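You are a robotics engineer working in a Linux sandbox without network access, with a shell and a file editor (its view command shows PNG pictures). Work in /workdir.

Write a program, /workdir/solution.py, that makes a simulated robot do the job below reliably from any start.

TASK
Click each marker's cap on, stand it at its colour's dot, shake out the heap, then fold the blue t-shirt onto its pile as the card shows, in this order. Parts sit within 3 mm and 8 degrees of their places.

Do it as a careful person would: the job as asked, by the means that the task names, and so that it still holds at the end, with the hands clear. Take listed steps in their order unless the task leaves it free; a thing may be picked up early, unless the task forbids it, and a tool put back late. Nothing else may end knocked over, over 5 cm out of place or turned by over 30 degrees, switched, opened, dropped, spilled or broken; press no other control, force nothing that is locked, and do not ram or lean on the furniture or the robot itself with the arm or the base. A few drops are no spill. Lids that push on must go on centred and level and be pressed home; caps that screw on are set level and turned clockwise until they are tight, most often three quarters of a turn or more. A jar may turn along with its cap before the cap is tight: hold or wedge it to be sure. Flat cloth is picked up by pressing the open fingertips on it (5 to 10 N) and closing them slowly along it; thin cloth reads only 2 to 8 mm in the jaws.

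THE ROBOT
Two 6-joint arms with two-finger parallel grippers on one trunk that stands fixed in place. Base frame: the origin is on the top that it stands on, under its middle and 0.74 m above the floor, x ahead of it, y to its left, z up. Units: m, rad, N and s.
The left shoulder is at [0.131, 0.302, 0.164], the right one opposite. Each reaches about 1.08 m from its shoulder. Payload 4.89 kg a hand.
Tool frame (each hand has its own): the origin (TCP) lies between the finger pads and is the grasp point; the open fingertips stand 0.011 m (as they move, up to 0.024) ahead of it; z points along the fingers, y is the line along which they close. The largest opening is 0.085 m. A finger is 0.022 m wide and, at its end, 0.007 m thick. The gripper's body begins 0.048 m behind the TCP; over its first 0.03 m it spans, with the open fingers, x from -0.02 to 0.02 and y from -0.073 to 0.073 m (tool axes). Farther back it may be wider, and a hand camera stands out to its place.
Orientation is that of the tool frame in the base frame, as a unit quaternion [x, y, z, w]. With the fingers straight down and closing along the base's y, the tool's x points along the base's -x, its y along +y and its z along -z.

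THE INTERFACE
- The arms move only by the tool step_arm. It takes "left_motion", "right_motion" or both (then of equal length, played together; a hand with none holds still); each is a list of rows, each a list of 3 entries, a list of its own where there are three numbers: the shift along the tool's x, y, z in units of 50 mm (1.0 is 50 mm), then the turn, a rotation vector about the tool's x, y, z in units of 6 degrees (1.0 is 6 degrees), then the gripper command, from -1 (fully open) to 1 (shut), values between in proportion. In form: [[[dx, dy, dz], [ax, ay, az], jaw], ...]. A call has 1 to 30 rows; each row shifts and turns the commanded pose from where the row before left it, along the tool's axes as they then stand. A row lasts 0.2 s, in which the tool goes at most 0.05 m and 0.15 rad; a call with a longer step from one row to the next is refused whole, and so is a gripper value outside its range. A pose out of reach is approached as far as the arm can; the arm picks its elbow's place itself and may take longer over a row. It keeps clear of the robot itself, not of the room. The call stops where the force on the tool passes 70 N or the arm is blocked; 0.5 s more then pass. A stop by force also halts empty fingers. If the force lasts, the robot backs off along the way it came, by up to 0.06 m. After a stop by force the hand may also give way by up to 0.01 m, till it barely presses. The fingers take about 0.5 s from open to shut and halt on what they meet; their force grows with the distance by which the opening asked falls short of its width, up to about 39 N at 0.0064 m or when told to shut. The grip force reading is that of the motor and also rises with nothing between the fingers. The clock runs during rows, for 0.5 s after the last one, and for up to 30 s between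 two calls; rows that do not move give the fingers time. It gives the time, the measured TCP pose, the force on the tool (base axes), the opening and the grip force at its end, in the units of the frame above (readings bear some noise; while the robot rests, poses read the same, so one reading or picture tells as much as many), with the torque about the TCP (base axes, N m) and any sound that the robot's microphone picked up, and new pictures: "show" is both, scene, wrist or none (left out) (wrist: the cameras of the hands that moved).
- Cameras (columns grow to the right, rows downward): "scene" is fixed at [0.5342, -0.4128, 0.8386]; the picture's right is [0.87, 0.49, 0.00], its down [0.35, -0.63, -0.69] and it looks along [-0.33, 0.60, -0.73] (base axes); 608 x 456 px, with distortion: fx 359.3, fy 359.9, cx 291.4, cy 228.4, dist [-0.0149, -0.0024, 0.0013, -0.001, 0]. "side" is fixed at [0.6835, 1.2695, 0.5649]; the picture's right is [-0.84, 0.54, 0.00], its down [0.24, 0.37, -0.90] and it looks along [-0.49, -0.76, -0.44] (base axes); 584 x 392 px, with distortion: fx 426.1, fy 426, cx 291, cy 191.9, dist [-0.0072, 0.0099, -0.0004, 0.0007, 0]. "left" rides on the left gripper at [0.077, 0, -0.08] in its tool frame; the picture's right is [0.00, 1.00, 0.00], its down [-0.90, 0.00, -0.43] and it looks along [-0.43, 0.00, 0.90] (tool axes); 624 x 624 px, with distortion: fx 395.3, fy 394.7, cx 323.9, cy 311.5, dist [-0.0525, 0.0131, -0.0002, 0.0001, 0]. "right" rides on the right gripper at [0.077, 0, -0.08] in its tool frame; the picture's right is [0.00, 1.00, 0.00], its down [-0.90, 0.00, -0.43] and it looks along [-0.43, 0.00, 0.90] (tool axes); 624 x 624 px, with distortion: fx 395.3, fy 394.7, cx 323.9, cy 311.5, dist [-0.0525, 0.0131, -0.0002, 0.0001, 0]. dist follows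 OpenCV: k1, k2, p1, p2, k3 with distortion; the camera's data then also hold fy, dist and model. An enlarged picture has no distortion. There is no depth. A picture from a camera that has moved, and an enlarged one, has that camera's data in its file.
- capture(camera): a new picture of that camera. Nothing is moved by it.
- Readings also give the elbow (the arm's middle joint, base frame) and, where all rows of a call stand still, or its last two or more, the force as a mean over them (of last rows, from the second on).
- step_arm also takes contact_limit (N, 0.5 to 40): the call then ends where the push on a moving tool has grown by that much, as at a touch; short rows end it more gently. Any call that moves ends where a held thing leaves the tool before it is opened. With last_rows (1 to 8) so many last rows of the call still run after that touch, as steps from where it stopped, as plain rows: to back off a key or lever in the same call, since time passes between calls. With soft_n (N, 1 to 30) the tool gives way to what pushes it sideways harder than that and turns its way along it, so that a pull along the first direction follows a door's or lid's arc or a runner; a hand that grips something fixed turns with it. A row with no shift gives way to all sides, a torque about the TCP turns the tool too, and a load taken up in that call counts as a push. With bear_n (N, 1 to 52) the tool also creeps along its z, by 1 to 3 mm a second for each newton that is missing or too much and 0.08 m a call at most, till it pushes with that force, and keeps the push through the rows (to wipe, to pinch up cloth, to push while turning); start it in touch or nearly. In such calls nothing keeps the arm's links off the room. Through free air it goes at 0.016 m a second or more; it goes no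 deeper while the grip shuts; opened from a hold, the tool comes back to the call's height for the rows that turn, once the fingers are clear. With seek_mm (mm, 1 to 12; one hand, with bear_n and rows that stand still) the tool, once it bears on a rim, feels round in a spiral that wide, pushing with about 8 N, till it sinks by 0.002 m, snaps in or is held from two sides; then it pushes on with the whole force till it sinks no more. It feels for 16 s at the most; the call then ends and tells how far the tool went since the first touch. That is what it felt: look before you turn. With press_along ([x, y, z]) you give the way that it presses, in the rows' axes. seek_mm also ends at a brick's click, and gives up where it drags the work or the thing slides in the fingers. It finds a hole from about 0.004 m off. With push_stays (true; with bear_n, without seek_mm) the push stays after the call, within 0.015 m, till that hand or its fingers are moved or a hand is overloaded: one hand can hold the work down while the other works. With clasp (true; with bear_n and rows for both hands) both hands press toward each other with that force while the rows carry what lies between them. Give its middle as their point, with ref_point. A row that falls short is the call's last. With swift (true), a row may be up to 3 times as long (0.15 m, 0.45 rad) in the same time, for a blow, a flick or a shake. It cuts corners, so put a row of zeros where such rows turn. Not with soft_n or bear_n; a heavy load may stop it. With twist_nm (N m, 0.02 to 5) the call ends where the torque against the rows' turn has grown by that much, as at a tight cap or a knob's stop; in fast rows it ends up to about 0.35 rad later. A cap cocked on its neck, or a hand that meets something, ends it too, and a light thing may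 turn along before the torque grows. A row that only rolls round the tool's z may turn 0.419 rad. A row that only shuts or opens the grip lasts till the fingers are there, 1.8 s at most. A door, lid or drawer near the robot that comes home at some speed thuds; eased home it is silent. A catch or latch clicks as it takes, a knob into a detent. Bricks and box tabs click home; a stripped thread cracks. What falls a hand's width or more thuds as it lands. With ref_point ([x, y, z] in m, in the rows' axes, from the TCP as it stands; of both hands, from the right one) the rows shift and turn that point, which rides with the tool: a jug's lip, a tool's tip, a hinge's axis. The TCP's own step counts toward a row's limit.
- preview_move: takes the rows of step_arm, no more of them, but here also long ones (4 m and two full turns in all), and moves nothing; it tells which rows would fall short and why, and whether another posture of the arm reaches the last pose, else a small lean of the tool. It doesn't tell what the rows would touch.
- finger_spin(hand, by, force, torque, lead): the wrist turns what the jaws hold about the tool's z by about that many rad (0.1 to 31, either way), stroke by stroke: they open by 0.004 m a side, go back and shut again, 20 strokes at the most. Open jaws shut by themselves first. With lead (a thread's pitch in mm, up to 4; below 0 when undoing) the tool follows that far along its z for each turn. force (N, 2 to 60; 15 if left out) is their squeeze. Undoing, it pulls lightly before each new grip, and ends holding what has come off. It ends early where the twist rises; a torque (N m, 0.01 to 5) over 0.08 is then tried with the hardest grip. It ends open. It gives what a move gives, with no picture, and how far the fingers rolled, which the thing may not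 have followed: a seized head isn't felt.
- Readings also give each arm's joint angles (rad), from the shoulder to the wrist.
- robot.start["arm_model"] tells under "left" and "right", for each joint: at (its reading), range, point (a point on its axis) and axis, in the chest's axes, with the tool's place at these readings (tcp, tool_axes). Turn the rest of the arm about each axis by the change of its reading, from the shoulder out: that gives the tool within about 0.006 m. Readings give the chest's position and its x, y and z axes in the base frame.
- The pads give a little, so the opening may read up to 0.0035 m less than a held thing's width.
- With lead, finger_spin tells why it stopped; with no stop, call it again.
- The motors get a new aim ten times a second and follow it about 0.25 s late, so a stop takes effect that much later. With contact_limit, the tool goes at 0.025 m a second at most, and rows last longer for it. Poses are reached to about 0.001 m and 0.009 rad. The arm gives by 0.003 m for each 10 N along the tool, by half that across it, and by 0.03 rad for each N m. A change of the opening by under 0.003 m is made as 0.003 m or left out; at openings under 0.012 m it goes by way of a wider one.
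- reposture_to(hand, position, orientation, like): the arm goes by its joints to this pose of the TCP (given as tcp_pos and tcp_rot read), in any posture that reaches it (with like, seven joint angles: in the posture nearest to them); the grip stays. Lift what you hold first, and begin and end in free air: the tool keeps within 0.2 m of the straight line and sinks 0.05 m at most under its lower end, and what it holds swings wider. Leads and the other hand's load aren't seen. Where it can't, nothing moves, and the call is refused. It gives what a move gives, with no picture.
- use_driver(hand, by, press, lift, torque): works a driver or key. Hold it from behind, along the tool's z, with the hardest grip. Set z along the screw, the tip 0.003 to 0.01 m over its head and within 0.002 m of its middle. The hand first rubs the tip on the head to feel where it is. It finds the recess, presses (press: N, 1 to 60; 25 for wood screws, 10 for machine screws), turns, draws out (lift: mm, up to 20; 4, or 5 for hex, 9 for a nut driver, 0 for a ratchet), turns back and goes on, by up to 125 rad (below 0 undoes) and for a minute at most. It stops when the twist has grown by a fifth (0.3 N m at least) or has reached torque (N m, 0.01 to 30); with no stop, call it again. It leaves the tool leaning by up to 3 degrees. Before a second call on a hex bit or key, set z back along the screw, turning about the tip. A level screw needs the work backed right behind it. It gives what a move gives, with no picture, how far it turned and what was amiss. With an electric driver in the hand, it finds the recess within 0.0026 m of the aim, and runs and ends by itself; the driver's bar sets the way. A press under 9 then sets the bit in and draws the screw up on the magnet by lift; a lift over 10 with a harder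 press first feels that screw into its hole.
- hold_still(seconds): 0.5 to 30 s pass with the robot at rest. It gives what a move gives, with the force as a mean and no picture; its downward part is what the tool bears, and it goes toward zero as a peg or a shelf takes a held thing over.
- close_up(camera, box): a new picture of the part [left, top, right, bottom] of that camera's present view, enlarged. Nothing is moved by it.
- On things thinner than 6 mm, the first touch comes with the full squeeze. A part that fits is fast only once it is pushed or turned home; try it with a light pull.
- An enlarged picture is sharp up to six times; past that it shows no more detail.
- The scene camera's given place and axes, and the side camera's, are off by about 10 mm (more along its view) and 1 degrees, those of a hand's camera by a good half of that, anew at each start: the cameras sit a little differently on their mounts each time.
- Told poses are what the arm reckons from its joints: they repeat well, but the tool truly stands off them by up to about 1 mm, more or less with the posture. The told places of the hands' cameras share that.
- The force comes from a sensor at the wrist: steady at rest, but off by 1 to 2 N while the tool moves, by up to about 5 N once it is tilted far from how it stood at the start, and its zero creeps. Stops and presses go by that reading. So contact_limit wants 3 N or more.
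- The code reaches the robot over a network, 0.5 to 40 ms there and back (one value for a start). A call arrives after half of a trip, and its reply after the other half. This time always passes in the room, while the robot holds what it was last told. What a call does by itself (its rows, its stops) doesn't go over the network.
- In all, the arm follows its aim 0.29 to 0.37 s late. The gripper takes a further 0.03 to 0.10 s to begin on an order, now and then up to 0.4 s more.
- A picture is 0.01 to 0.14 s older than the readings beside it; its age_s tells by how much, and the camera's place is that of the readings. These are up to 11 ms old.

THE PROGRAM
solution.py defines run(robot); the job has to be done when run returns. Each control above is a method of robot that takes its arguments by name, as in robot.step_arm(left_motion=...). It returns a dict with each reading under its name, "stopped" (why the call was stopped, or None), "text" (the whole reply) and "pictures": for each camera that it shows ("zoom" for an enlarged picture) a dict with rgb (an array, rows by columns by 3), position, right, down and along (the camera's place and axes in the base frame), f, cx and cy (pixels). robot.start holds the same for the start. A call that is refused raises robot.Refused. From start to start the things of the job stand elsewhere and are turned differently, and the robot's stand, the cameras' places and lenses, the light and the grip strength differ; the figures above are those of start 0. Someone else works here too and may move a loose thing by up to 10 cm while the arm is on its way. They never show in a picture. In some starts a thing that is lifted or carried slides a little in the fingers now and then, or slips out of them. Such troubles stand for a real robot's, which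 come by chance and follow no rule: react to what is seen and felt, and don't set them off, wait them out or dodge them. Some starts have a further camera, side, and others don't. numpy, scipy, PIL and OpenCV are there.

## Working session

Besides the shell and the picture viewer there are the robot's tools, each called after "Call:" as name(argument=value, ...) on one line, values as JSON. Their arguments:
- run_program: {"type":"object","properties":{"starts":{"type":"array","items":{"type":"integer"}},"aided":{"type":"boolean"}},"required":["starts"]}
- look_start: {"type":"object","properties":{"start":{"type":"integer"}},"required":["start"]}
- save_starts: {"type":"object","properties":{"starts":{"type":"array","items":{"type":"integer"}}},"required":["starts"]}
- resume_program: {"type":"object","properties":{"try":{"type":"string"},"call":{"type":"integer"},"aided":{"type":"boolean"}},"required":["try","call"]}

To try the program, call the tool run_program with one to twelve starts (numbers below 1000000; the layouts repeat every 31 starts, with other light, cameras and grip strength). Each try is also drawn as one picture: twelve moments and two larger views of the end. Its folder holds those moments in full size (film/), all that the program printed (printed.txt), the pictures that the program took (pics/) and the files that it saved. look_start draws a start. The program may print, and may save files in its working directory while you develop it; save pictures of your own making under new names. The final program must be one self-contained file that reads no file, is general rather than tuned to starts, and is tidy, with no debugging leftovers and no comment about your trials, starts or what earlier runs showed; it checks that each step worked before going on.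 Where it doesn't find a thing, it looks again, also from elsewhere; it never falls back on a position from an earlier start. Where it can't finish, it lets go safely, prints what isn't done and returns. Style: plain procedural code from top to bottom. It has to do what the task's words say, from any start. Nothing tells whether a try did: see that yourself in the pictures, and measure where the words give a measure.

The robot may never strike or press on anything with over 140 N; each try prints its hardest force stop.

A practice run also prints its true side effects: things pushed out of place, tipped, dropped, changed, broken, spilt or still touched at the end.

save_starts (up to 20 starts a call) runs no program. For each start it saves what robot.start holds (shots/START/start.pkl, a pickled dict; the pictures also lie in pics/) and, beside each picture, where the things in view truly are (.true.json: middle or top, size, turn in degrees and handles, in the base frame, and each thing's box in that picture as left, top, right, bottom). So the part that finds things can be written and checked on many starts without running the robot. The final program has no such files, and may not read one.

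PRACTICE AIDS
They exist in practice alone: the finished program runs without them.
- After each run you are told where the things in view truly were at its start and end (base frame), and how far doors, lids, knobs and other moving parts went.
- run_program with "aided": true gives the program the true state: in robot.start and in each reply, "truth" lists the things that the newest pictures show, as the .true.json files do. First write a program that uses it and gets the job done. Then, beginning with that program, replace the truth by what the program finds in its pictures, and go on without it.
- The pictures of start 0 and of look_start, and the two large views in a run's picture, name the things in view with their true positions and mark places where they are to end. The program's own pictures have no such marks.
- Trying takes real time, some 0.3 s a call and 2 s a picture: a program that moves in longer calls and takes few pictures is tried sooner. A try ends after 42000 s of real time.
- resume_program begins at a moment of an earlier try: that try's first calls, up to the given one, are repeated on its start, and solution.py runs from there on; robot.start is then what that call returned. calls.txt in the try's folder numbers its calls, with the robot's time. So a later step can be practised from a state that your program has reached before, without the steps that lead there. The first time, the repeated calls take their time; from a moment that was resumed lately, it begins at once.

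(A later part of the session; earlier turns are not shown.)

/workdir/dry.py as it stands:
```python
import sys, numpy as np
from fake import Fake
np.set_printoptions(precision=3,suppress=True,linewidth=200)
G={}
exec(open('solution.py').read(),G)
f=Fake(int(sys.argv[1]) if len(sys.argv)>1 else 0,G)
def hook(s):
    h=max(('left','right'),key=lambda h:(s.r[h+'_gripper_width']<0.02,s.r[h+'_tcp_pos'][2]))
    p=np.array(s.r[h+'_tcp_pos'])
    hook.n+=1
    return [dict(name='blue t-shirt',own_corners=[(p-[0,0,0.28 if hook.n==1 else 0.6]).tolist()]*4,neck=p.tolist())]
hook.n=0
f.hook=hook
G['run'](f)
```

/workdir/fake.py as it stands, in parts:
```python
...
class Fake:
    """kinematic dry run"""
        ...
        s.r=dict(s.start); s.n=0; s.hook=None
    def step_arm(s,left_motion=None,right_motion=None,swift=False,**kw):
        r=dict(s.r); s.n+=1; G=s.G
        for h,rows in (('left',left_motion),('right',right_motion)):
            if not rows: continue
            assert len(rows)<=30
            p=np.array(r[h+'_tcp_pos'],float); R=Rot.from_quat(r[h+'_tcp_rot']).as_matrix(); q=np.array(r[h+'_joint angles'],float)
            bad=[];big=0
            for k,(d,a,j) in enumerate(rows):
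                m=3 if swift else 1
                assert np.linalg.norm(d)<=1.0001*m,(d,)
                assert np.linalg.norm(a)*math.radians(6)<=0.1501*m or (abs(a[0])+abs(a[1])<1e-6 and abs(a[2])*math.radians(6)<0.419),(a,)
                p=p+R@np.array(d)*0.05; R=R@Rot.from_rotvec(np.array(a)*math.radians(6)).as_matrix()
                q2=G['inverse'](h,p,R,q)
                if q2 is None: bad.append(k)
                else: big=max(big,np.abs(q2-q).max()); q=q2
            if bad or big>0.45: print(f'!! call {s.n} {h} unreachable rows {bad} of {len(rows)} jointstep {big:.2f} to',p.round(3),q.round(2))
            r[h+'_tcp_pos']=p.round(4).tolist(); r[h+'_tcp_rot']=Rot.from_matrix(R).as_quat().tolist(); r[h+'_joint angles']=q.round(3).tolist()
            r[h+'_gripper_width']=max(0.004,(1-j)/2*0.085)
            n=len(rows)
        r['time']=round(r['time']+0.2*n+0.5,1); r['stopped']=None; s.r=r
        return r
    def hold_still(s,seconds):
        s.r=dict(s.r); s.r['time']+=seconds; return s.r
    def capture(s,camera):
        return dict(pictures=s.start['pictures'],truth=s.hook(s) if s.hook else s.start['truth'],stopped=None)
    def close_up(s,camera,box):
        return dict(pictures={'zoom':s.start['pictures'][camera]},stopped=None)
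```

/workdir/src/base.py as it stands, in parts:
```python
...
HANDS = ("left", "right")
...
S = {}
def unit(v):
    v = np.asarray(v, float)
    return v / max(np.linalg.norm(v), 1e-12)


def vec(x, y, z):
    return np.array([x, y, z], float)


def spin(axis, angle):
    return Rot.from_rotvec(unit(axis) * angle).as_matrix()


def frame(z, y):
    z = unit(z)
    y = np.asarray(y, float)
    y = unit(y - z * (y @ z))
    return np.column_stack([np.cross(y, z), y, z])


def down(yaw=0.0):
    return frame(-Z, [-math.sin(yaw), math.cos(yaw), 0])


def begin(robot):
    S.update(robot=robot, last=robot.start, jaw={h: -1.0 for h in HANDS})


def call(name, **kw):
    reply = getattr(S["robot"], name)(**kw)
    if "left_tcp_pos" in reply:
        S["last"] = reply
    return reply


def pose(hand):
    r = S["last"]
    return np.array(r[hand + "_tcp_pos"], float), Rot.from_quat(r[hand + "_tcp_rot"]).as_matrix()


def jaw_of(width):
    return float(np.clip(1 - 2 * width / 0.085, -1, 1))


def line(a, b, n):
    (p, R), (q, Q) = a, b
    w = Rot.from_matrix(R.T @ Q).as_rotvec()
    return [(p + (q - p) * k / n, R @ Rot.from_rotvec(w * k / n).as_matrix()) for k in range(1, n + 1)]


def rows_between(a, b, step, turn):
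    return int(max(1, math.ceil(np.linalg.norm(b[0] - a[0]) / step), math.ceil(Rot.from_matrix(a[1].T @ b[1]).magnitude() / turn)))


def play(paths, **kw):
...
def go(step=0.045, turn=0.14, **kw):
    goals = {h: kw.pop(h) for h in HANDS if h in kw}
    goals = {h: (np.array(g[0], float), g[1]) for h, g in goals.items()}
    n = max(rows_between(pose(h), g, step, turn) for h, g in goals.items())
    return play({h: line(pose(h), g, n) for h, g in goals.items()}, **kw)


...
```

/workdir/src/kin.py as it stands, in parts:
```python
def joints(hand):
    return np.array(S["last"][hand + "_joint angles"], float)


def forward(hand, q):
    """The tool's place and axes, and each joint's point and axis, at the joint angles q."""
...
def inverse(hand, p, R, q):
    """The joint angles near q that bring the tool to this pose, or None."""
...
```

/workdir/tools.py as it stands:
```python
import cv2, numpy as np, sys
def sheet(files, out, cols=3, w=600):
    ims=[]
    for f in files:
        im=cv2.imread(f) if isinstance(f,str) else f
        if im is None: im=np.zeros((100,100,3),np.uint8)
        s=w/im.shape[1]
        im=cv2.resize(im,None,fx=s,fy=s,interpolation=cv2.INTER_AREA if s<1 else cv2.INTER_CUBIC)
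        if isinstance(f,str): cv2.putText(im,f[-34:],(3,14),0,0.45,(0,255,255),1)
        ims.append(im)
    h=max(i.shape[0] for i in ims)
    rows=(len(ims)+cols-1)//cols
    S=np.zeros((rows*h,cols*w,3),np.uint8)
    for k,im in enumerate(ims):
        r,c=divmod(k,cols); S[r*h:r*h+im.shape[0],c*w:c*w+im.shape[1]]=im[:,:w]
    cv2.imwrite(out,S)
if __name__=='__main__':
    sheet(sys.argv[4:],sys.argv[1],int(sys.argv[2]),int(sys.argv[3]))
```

View /workdir/tmp/a.png

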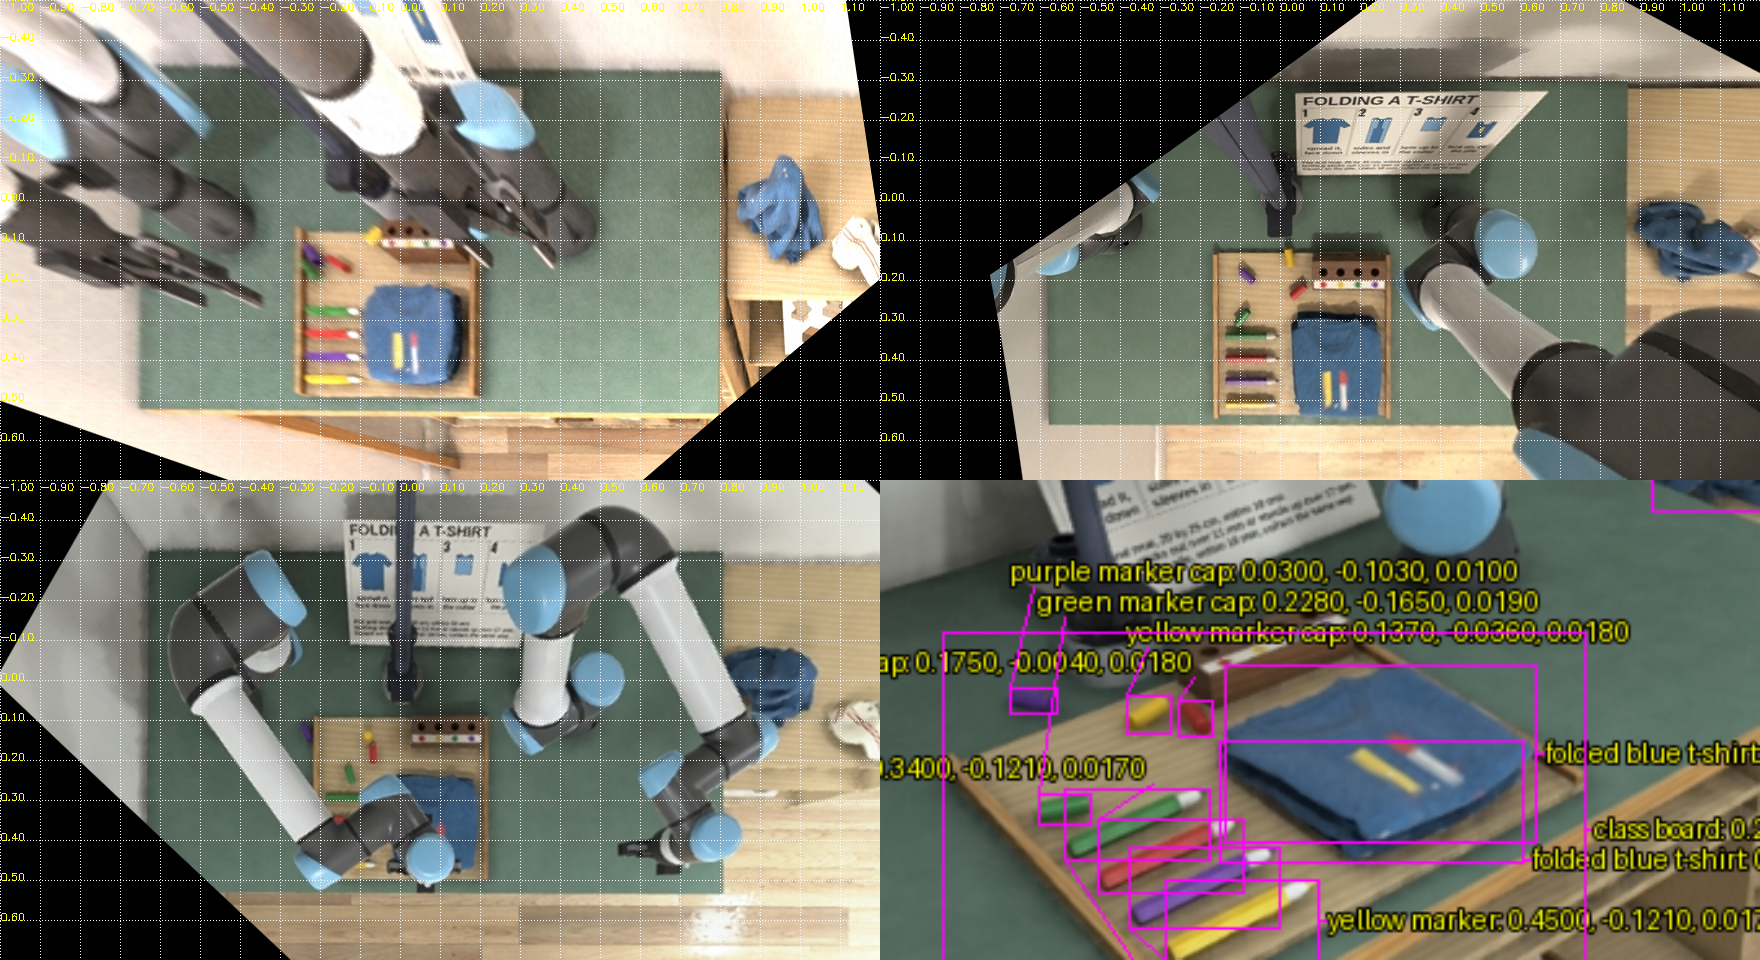

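```bash
cd /workdir; cat >> src/kin.py <<'EOF'


def balls(hand, q):
    """Spheres that cover the arm from its shoulder to the gripper's body: middles and radii."""
    tip, R, P, A = forward(hand, q)
    out = unit(P[1] - P[0])
    wrist = tip - 0.242 * R[:, 2]
    rods = [(P[0] + 0.06 * out, P[0] + 0.16 * out, 0.066, 3), (P[1], P[3] + 0.131 * out, 0.055, 8),
            (P[3], P[3] + 0.15 * out, 0.064, 4), (P[3], P[4], 0.046, 9), (P[4] - 0.02 * out, P[5], 0.046, 4),
            (P[5] - 0.02 * unit(wrist - P[5]), wrist, 0.046, 4), (wrist - 0.02 * R[:, 2], tip - 0.09 * R[:, 2], 0.044, 6),
            (tip + R @ [0.05, 0, -0.10], tip + R @ [0.08, 0, -0.09], 0.028, 2)]
    return (np.vstack([np.linspace(a, b, n) for a, b, _, n in rods]), np.concatenate([[r] * n for _, _, r, n in rods]))


def clearances(hand, q, other=None):
    """How far the arm keeps from each thing that it must not touch."""
    c, r = balls(hand, q)
    dx, dy = S.get("shift", (0.0, 0.1))
    gaps = {"back wall": c[:, 0] - r + 0.33 - dx, "side wall": c[:, 1] - r + 0.63 - dy,
            "table": np.where((c[:, 0] < 0.53 + dx + r) & (c[:, 1] < 0.81 + dy + r), c[:, 2] - r, c[:, 2] - r + 0.04),
            "pole": np.hypot(c[:, 0] + 0.01, c[:, 1]) - r - np.where(c[:, 2] - r < 0.12, 0.07, 0.03)}
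    own = np.linalg.norm(c[24:, None] - c[None, :11], axis=2) - r[24:, None] - r[None, :11]
    gaps["itself"] = own
    rest = "left" if hand == "right" else "right"
    for side in (1, -1):
        gaps[f"base {side}"] = np.hypot(np.hypot(c[20:, 0] - 0.06, c[20:, 1] - 0.42 * side), np.maximum(c[20:, 2] - 0.17, 0)) - r[20:] - 0.07
    d, s = balls(rest, joints(rest) if other is None else other)
    gaps["other arm"] = np.linalg.norm(c[:, None] - d[None], axis=2) - r[:, None] - s[None]
    return {k: float(v.min()) for k, v in gaps.items()}
EOF
python3 - <<'EOF'
import re
s=open('fake.py').read()
old=s[s.index("    def step_arm"):s.index("    def hold_still")]
new='''    def step_arm(s,left_motion=None,right_motion=None,swift=False,**kw):
        r=dict(s.r); s.n+=1; G=s.G
        M={h:m for h,m in (('left',left_motion),('right',right_motion)) if m}
        n=len(list(M.values())[0]); assert n<=30 and all(len(m)==n for m in M.values())
        P={h:np.array(r[h+'_tcp_pos'],float) for h in M}; R={h:Rot.from_quat(r[h+'_tcp_rot']).as_matrix() for h in M}
        Q={h:np.array(r[h+'_joint angles'],float) for h in ('left','right')}
        bad={h:[] for h in M}; big={h:0 for h in M}; worst={}
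        for k in range(n):
            for h in M:
                d,a,j=M[h][k]; m=3 if swift else 1
                assert np.linalg.norm(d)<=1.0001*m,(d,)
                assert np.linalg.norm(a)*math.radians(6)<=0.1501*m or (abs(a[0])+abs(a[1])<1e-6 and abs(a[2])*math.radians(6)<0.419),(a,)
                P[h]=P[h]+R[h]@np.array(d)*0.05; R[h]=R[h]@Rot.from_rotvec(np.array(a)*math.radians(6)).as_matrix()
                q2=G['inverse'](h,P[h],R[h],Q[h])
                if q2 is None: bad[h].append(k)
                else: big[h]=max(big[h],np.abs(q2-Q[h]).max()); Q[h]=q2
                r[h+'_gripper_width']=max(0.004,(1-j)/2*0.085)
            for h in M:
                for key,v in G['clearances'](h,Q[h],Q['left' if h=='right' else 'right']).items():
                    if v<worst.get((h,key),(0.01,))[0]: worst[(h,key)]=(round(v,3),k)
        for h in M:
            if bad[h] or big[h]>0.5: print(f'!! call {s.n} {h} unreachable rows {bad[h]} of {n} jointstep {big[h]:.2f} to',P[h].round(3),Q[h].round(2))
            r[h+'_tcp_pos']=P[h].round(4).tolist(); r[h+'_tcp_rot']=Rot.from_matrix(R[h]).as_quat().tolist(); r[h+'_joint angles']=Q[h].round(3).tolist()
        if worst: print(f'!! call {s.n} ({n} rows) close',worst,{h:P[h].round(2).tolist() for h in M})
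        r['time']=round(r['time']+0.2*n+0.5,1); r['stopped']=None; s.r=r
        return r
'''
open('fake.py','w').write(s.replace(old,new))
EOF
cat > src/dbg.py <<'EOF'

import time as _time, os as _os, re as _re, builtins as _b
_T0 = _time.time()
_m = _re.search(r"start(\d+)", _os.getcwd())
START = int(_m.group(1)) if _m else int(_os.environ.get("START", 0))
np.set_printoptions(precision=3, suppress=True, linewidth=200)
_LOG = open("log.txt", "w") if _m else None


def print(*a, **k):
    _b.print(*a, file=_LOG, flush=True)


def say(tag=""):
    r = S["last"]
    print(f"[{tag}] t={r['time']} wall={_time.time() - _T0:.0f}", *[f"| {h[0]} {np.round(r[h + '_tcp_pos'], 3).tolist()} F{r[h + '_contact_force']} w{r[h + '_gripper_width']:.4f}" for h in HANDS])


def shot(*cams):
    out = None
    for c in cams:
        r = S["robot"].capture(camera=c)
        for t in r.get("truth") or []:
            if t["name"] == "blue t-shirt":
                out = t
    if out:
        print("   truth", out["own_corners"], out["neck"], out["lies_open"], out["top_z"])
    return out
EOF
cat > t2.py <<'EOF'
exec(open('src/base.py').read()); exec(open('src/kin.py').read())
from fake import Fake
np.set_printoptions(precision=2,suppress=True,linewidth=200)
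begin(Fake(3))
D=math.radians
def tool(heading, tilt, roll=0.0):
    return spin(Z, heading) @ spin(Y, -tilt) @ down(0) @ spin(Z, roll)
def track(hand,pts,q=None):
    q=joints(hand) if q is None else q
    a=forward(hand,q)[:2]
    for b in pts:
        b=(np.array(b[0],float),b[1])
        for p,R in line(a,b,rows_between(a,b,0.03,0.1)):
            q=inverse(hand,p,R,q)
            if q is None: return None
        a=b
    return q
if __name__=='__main__':
    q=track('right',[([0.543,-0.233,0.574],tool(D(41),D(66)))]); print(q,{k:round(v,3) for k,v in clearances('right',q).items()})
    for z in (0.05,0.25,0.45,0.55):
      for tilt in (0,30,60,90):
        best=None
        for y in np.arange(0.2,0.8,0.02):
            q=track('right',[([0.4,0.1,0.3],tool(D(70),D(tilt))),([0.25,y,z],tool(D(75),D(tilt)))])
            if q is None: break
            best=y
        print(z,tilt,best)
EOF
python3 t2.py
```

```text
[-0.3  -0.4   0.    1.87  2.33  0.68 -0.58] {'back wall': 0.17, 'side wall': -0.015, 'table': 0.098, 'pole': 0.131, 'itself': 0.256, 'base 1': 0.794, 'base -1': 0.302, 'other arm': 0.252}
0.05 0 0.4599999999999999
0.05 30 0.5799999999999998
0.05 60 0.6399999999999998
0.05 90 0.5999999999999999
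0.25 0 0.3999999999999999
0.25 30 0.5399999999999998
0.25 60 0.6399999999999998
0.25 90 0.6199999999999999
0.45 0 0.27999999999999997
0.45 30 0.4599999999999999
0.45 60 0.5799999999999998
0.45 90 0.5999999999999999
0.55 0 None
0.55 30 0.3799999999999999
0.55 60 0.5199999999999998
0.55 90 0.5799999999999998
```

```bash
cd /workdir; cat > src/x4.py <<'EOF'

def tool(heading, tilt, roll=0.0):
    return spin(Z, heading) @ spin(Y, -tilt) @ down(0) @ spin(Z, roll)


def run(robot):
    begin(robot)
    D = math.radians
    T = {t["name"]: t for t in robot.start["truth"]}
    go(left=([0.42, 0.45, 0.20], down(0)), right=([0.42, 0.0, 0.16], frame(Y * 0.9 - Z * 0.43, X * -1)))
    r = robot.capture(camera="right")
    robot.close_up(camera="right", box=[200, 50, 460, 350])
    go(left=([0.42, 0.45, 0.20], down(D(90))))
    robot.close_up(camera="right", box=[200, 50, 460, 350])
    go(left=([0.42, 0.45, 0.04], down(D(90))))
    for w in (0.085, 0.06, 0.04, 0.02, 0.0):
        p, R = pose("left")
        play({"left": [(vec(0.42, 0.45, 0.035), R, w)]}); say("set")
        r = go(left=([0.42, 0.45, 0.0], R), step=0.004, contact_limit=5); say(f"touch {w}")
        r = call("step_arm", left_motion=[[[0, 0, 0], [0, 0, 0], S["jaw"]["left"]]] * 2, bear_n=7); say("bear")
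        print(r["text"][:300] if w == 0 else "")
        go(left=([0.42, 0.45, 0.035], R))
    p, R = pose("left")
    play({"left": [(p, R, 0.05)]}); say("open .05")
    go(left=([0.42, 0.45, 0.022], R)); say("near")
    r = call("step_arm", left_motion=[[[0, 0, 0], [0, 0, 0], jaw_of(w)] for w in (0.05, 0.05, 0.035, 0.02, 0.0)], bear_n=7); say("bear and shut")
    print(r["text"])
    S["jaw"]["left"] = 1
    r = call("step_arm", left_motion=[[[0, 0, 0], [0, 0, 0], 1]] * 2); say("zero rows")
    r = call("step_arm", left_motion=[[[0, 0, 0.06], [0, 0, 0], 1]] * 1); say("3 mm deeper")
    r = call("step_arm", left_motion=[[[0, 0, 0], [0, 0, 0], 1]] * 2); say("zero rows")
    r = call("step_arm", left_motion=[[[0, 0, -0.06], [0, 0, 0], 1]] * 1); say("3 mm back")
    go(left=([0.42, 0.45, 0.1], R))
    p, R = pose("left")
    play({"left": [(p, R, 0.085)]}); say("pure open")
    play({"left": [(p, R, 0.0)]}); say("pure shut")
    play({"left": [(p + Z * 0.003 * k, R, 0.085) for k in (1, 2, 3)]}); say("moving open 3 rows")
    play({"left": [(p + Z * 0.003 * k, R, 0.0) for k in (2, 1, 0)]}); say("moving shut 3 rows")
    play({"left": [(p + Z * 0.003 * k, R, w) for k, w in ((1, 0.02), (2, 0.04), (3, 0.06), (4, 0.085))]}); say("moving open stepwise 4 rows")
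    play({"left": [(p + Z * 0.003 * k, R, w) for k, w in ((3, 0.06), (2, 0.04), (1, 0.02), (0, 0.0))]}); say("moving shut stepwise 4 rows")
    play({"left": [(p + Z * 0.1 / 3 * k, R, 0.085) for k in (1, 2, 3)]})
    go(left=([0.42, 0.5, 0.3], down(0)), right=([0.35, -0.1, 0.25], down(0)))
    for name, zoom in (("marker block", 110), ("red marker", 150), ("green marker cap", 60), ("red marker cap", 60)):
        c = np.array(T[name]["centre"])
        R = frame([-0.2, 0, -0.9], Y)
        along = R @ [-0.43, 0, 0.9]
        go(right=(c - along * 0.25 - R @ [0.077, 0, -0.08], R))
        robot.close_up(camera="right", box=[324 - zoom - 20, 311 - zoom - 20, 324 + zoom + 20, 311 + zoom + 20])
EOF
cat src/base.py src/kin.py src/dbg.py src/x4.py > solution.py; python3 dry.py 3 | grep '!!'
```

```text
!! call 39 (14 rows) close {('right', 'side wall'): (0.01, 10)} {'left': [0.42, 0.5, 0.3], 'right': [0.35, -0.1, 0.25]}
```

Call:
run_program(starts=[3], aided=true)

```text
start 3: the program ran to its end; ended at 61 s after 50 calls; force stops 0; side effects: none; picture: runs/007_start3/film.png
truly, at the start (base frame, m): red marker middle [0.39, -0.071, 0.017], turned 105.0 degrees; yellow marker middle [0.5, -0.071, 0.017], turned 105.0 degrees; green marker middle [0.335, -0.071, 0.017], turned 105.0 degrees; purple marker middle [0.445, -0.071, 0.017], turned 105.0 degrees; red marker cap middle [0.29, -0.063, 0.019], turned -131.0 degrees; yellow marker cap middle [0.179, 0.037, 0.019], turned 109.0 degrees; green marker cap middle [0.26, -0.102, 0.03], turned -90.0 degrees; purple marker cap middle [0.242, -0.14, 0.019], turned -8.0 degrees; blue t-shirt middle [0.071, 1.006, -0.005], its own corners (two of the hem, then the upper outer ends) [[0.058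, 0.926, -0.038], [0.048, 1.004, -0.039], [0.171, 1.011, -0.039], [-0.008, 0.954, -0.037]], the middle of its top edge [0.133, 1.092, -0.038], 17% lying open; folded blue t-shirt middle [0.4, 0.131, 0.04], turned 91.0 degrees; folded blue t-shirt middle [0.392, 0.126, 0.019], turned 89.0 degrees; class board middle [0.335, 0.048, 0.011], turned 90.0 degrees; marker block middle [0.177, 0.158, 0.029], turned 90.0 degrees
truly, at the end (base frame, m): red marker middle [0.39, -0.071, 0.017], turned 105.0 degrees; yellow marker middle [0.5, -0.071, 0.017], turned 105.0 degrees; green marker middle [0.335, -0.071, 0.017], turned 105.0 degrees; purple marker middle [0.445, -0.071, 0.017], turned 105.0 degrees; red marker cap middle [0.29, -0.063, 0.019], turned -131.0 degrees; yellow marker cap middle [0.179, 0.037, 0.019], turned 109.0 degrees; green marker cap middle [0.26, -0.102, 0.03], turned -90.0 degrees; purple marker cap middle [0.242, -0.14, 0.019], turned -8.0 degrees; blue t-shirt middle [0.071, 1.006, -0.005], its own corners (two of the hem, then the upper outer ends) [[0.058, 0.926, -0.038], [0.048, 1.004, -0.039], [0.171, 1.011, -0.039], [-0.008, 0.954, -0.037]], the middle of its top edge [0.133, 1.092, -0.038], 17% lying open; class board middle [0.335, 0.048, 0.011], turned 90.0 degrees; folded blue t-shirt middle [0.4, 0.131, 0.04], turned 91.0 degrees; folded blue t-shirt middle [0.392, 0.126, 0.019], turned 89.0 degrees; marker block middle [0.177, 0.158, 0.029], turned 90.0 degrees
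```

```bash
cd /workdir; R=$(ls -d runs/* | tail -1); cat $R/log.txt | sed 's/| r .*//' | grep -v -E "^(right|chest|left_(joint|elbow|tcp_rot))" | cut -c1-220; python3 tools.py tmp/a.png 3 600 $(ls $R/pics/*zoom.png)
```

```text
[set] t=8.9 wall=7 | l [0.42, 0.45, 0.035] F[-0.8, 0.5, 1.0] w0.0853 
stopped: stopped in row 9 (left hand): the force on the tool changed by as much as was asked; the commanded pose now lies on the row's line, as far along as the tool got
[touch 0.085] t=11.1 wall=9 | l [0.421, 0.45, 0.01] F[0.6, 0.1, 1.9] w0.0853 
[bear] t=12.2 wall=10 | l [0.42, 0.45, 0.01] F[-0.8, -0.6, 7.2] w0.0856 

[set] t=14.0 wall=11 | l [0.421, 0.449, 0.035] F[-0.4, -0.9, -0.4] w0.0603 
stopped: stopped in row 7 (left hand): the force on the tool changed by as much as was asked; the commanded pose now lies on the row's line, as far along as the tool got
[touch 0.06] t=15.8 wall=12 | l [0.42, 0.45, 0.018] F[0.7, 1.0, 2.7] w0.0603 
[bear] t=16.9 wall=13 | l [0.42, 0.45, 0.018] F[0.2, 0.1, 6.9] w0.0609 

[set] t=19.2 wall=15 | l [0.419, 0.45, 0.035] F[-0.3, -1.0, -0.1] w0.0403 
stopped: stopped in row 5 (left hand): the force on the tool changed by as much as was asked; the commanded pose now lies on the row's line, as far along as the tool got
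[touch 0.04] t=20.8 wall=16 | l [0.42, 0.45, 0.022] F[-0.1, 0.0, 1.8] w0.0403 
[bear] t=21.9 wall=17 | l [0.42, 0.45, 0.022] F[-0.4, -1.0, 6.8] w0.0403 

[set] t=23.6 wall=18 | l [0.419, 0.45, 0.035] F[-0.2, -0.8, -0.5] w0.0203 
stopped: stopped in row 5 (left hand): the force on the tool changed by as much as was asked; the commanded pose now lies on the row's line, as far along as the tool got
[touch 0.02] t=25.1 wall=19 | l [0.42, 0.45, 0.024] F[0.6, 0.5, 1.2] w0.0203 
[bear] t=26.2 wall=19 | l [0.42, 0.45, 0.024] F[0.0, -0.2, 6.2] w0.0203 

[set] t=28.6 wall=21 | l [0.42, 0.45, 0.034] F[0.2, -0.2, 0.0] w0.0000 
stopped: stopped in row 6 (left hand): the force on the tool changed by as much as was asked; the commanded pose now lies on the row's line, as far along as the tool got
[touch 0.0] t=30.2 wall=22 | l [0.42, 0.45, 0.023] F[0.0, -0.3, 2.2] w0.0000 
[bear] t=31.2 wall=23 | l [0.42, 0.45, 0.023] F[-1.4, -0.8, 7.2] w0.0000 
time: 31.2
left_tcp_pos: [0.4203, 0.4502, 0.0234]
left_contact_force: [-1.4, -0.8, 7.2]
left_mean force: [-0.95, -0.67, 5.86]
left_wrist_torque: [0.03, 0.01, 0.0]
left_gripper_width: 0.0
left_grip_force: 27.8
[open .05] t=33.3 wall=25 | l [0.42, 0.45, 0.034] F[0.2, 0.3, 0.2] w0.0499 
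[near] t=34.2 wall=26 | l [0.419, 0.45, 0.022] F[0.2, -0.4, 1.2] w0.0499 
[bear and shut] t=36.6 wall=27 | l [0.419, 0.45, 0.024] F[-2.1, -1.1, 7.3] w0.0000 
time: 36.6
left_tcp_pos: [0.4189, 0.4501, 0.0236]
left_contact_force: [-2.1, -1.1, 7.3]
left_mean force: [-1.84, -0.91, 7.6]
left_wrist_torque: [0.01, 0.02, -0.01]
left_gripper_width: 0.0
left_grip_force: 30.8
left joints allow a turn about the tool's z of: [4.014, -1.92]
head pan, tilt: [0.784, 1.086]
[zero rows] t=37.7 wall=28 | l [0.419, 0.45, 0.024] F[-2.1, -1.1, 6.8] w0.0000 
[3 mm deeper] t=38.5 wall=29 | l [0.419, 0.45, 0.024] F[-3.4, -1.4, 13.4] w0.0000 
[zero rows] t=39.6 wall=30 | l [0.419, 0.45, 0.024] F[-3.2, -1.6, 13.6] w0.0000 
[3 mm back] t=40.4 wall=31 | l [0.419, 0.45, 0.024] F[-1.2, -0.6, 4.7] w0.0000 
[pure open] t=42.9 wall=32 | l [0.42, 0.45, 0.099] F[0.3, 0.0, -0.3] w0.0853 
[pure shut] t=44.4 wall=33 | l [0.42, 0.45, 0.099] F[0.0, 0.1, -0.2] w0.0000 
[moving open 3 rows] t=45.7 wall=34 | l [0.42, 0.45, 0.108] F[0.1, 0.0, 0.2] w0.0853 
[moving shut 3 rows] t=46.9 wall=35 | l [0.42, 0.45, 0.099] F[0.3, 0.3, 1.4] w0.0000 
[moving open stepwise 4 rows] t=48.4 wall=36 | l [0.42, 0.45, 0.111] F[-0.9, -0.4, 0.5] w0.0853 
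[moving shut stepwise 4 rows] t=49.8 wall=37 | l [0.42, 0.45, 0.099] F[0.5, 0.2, 0.9] w0.0000 
```

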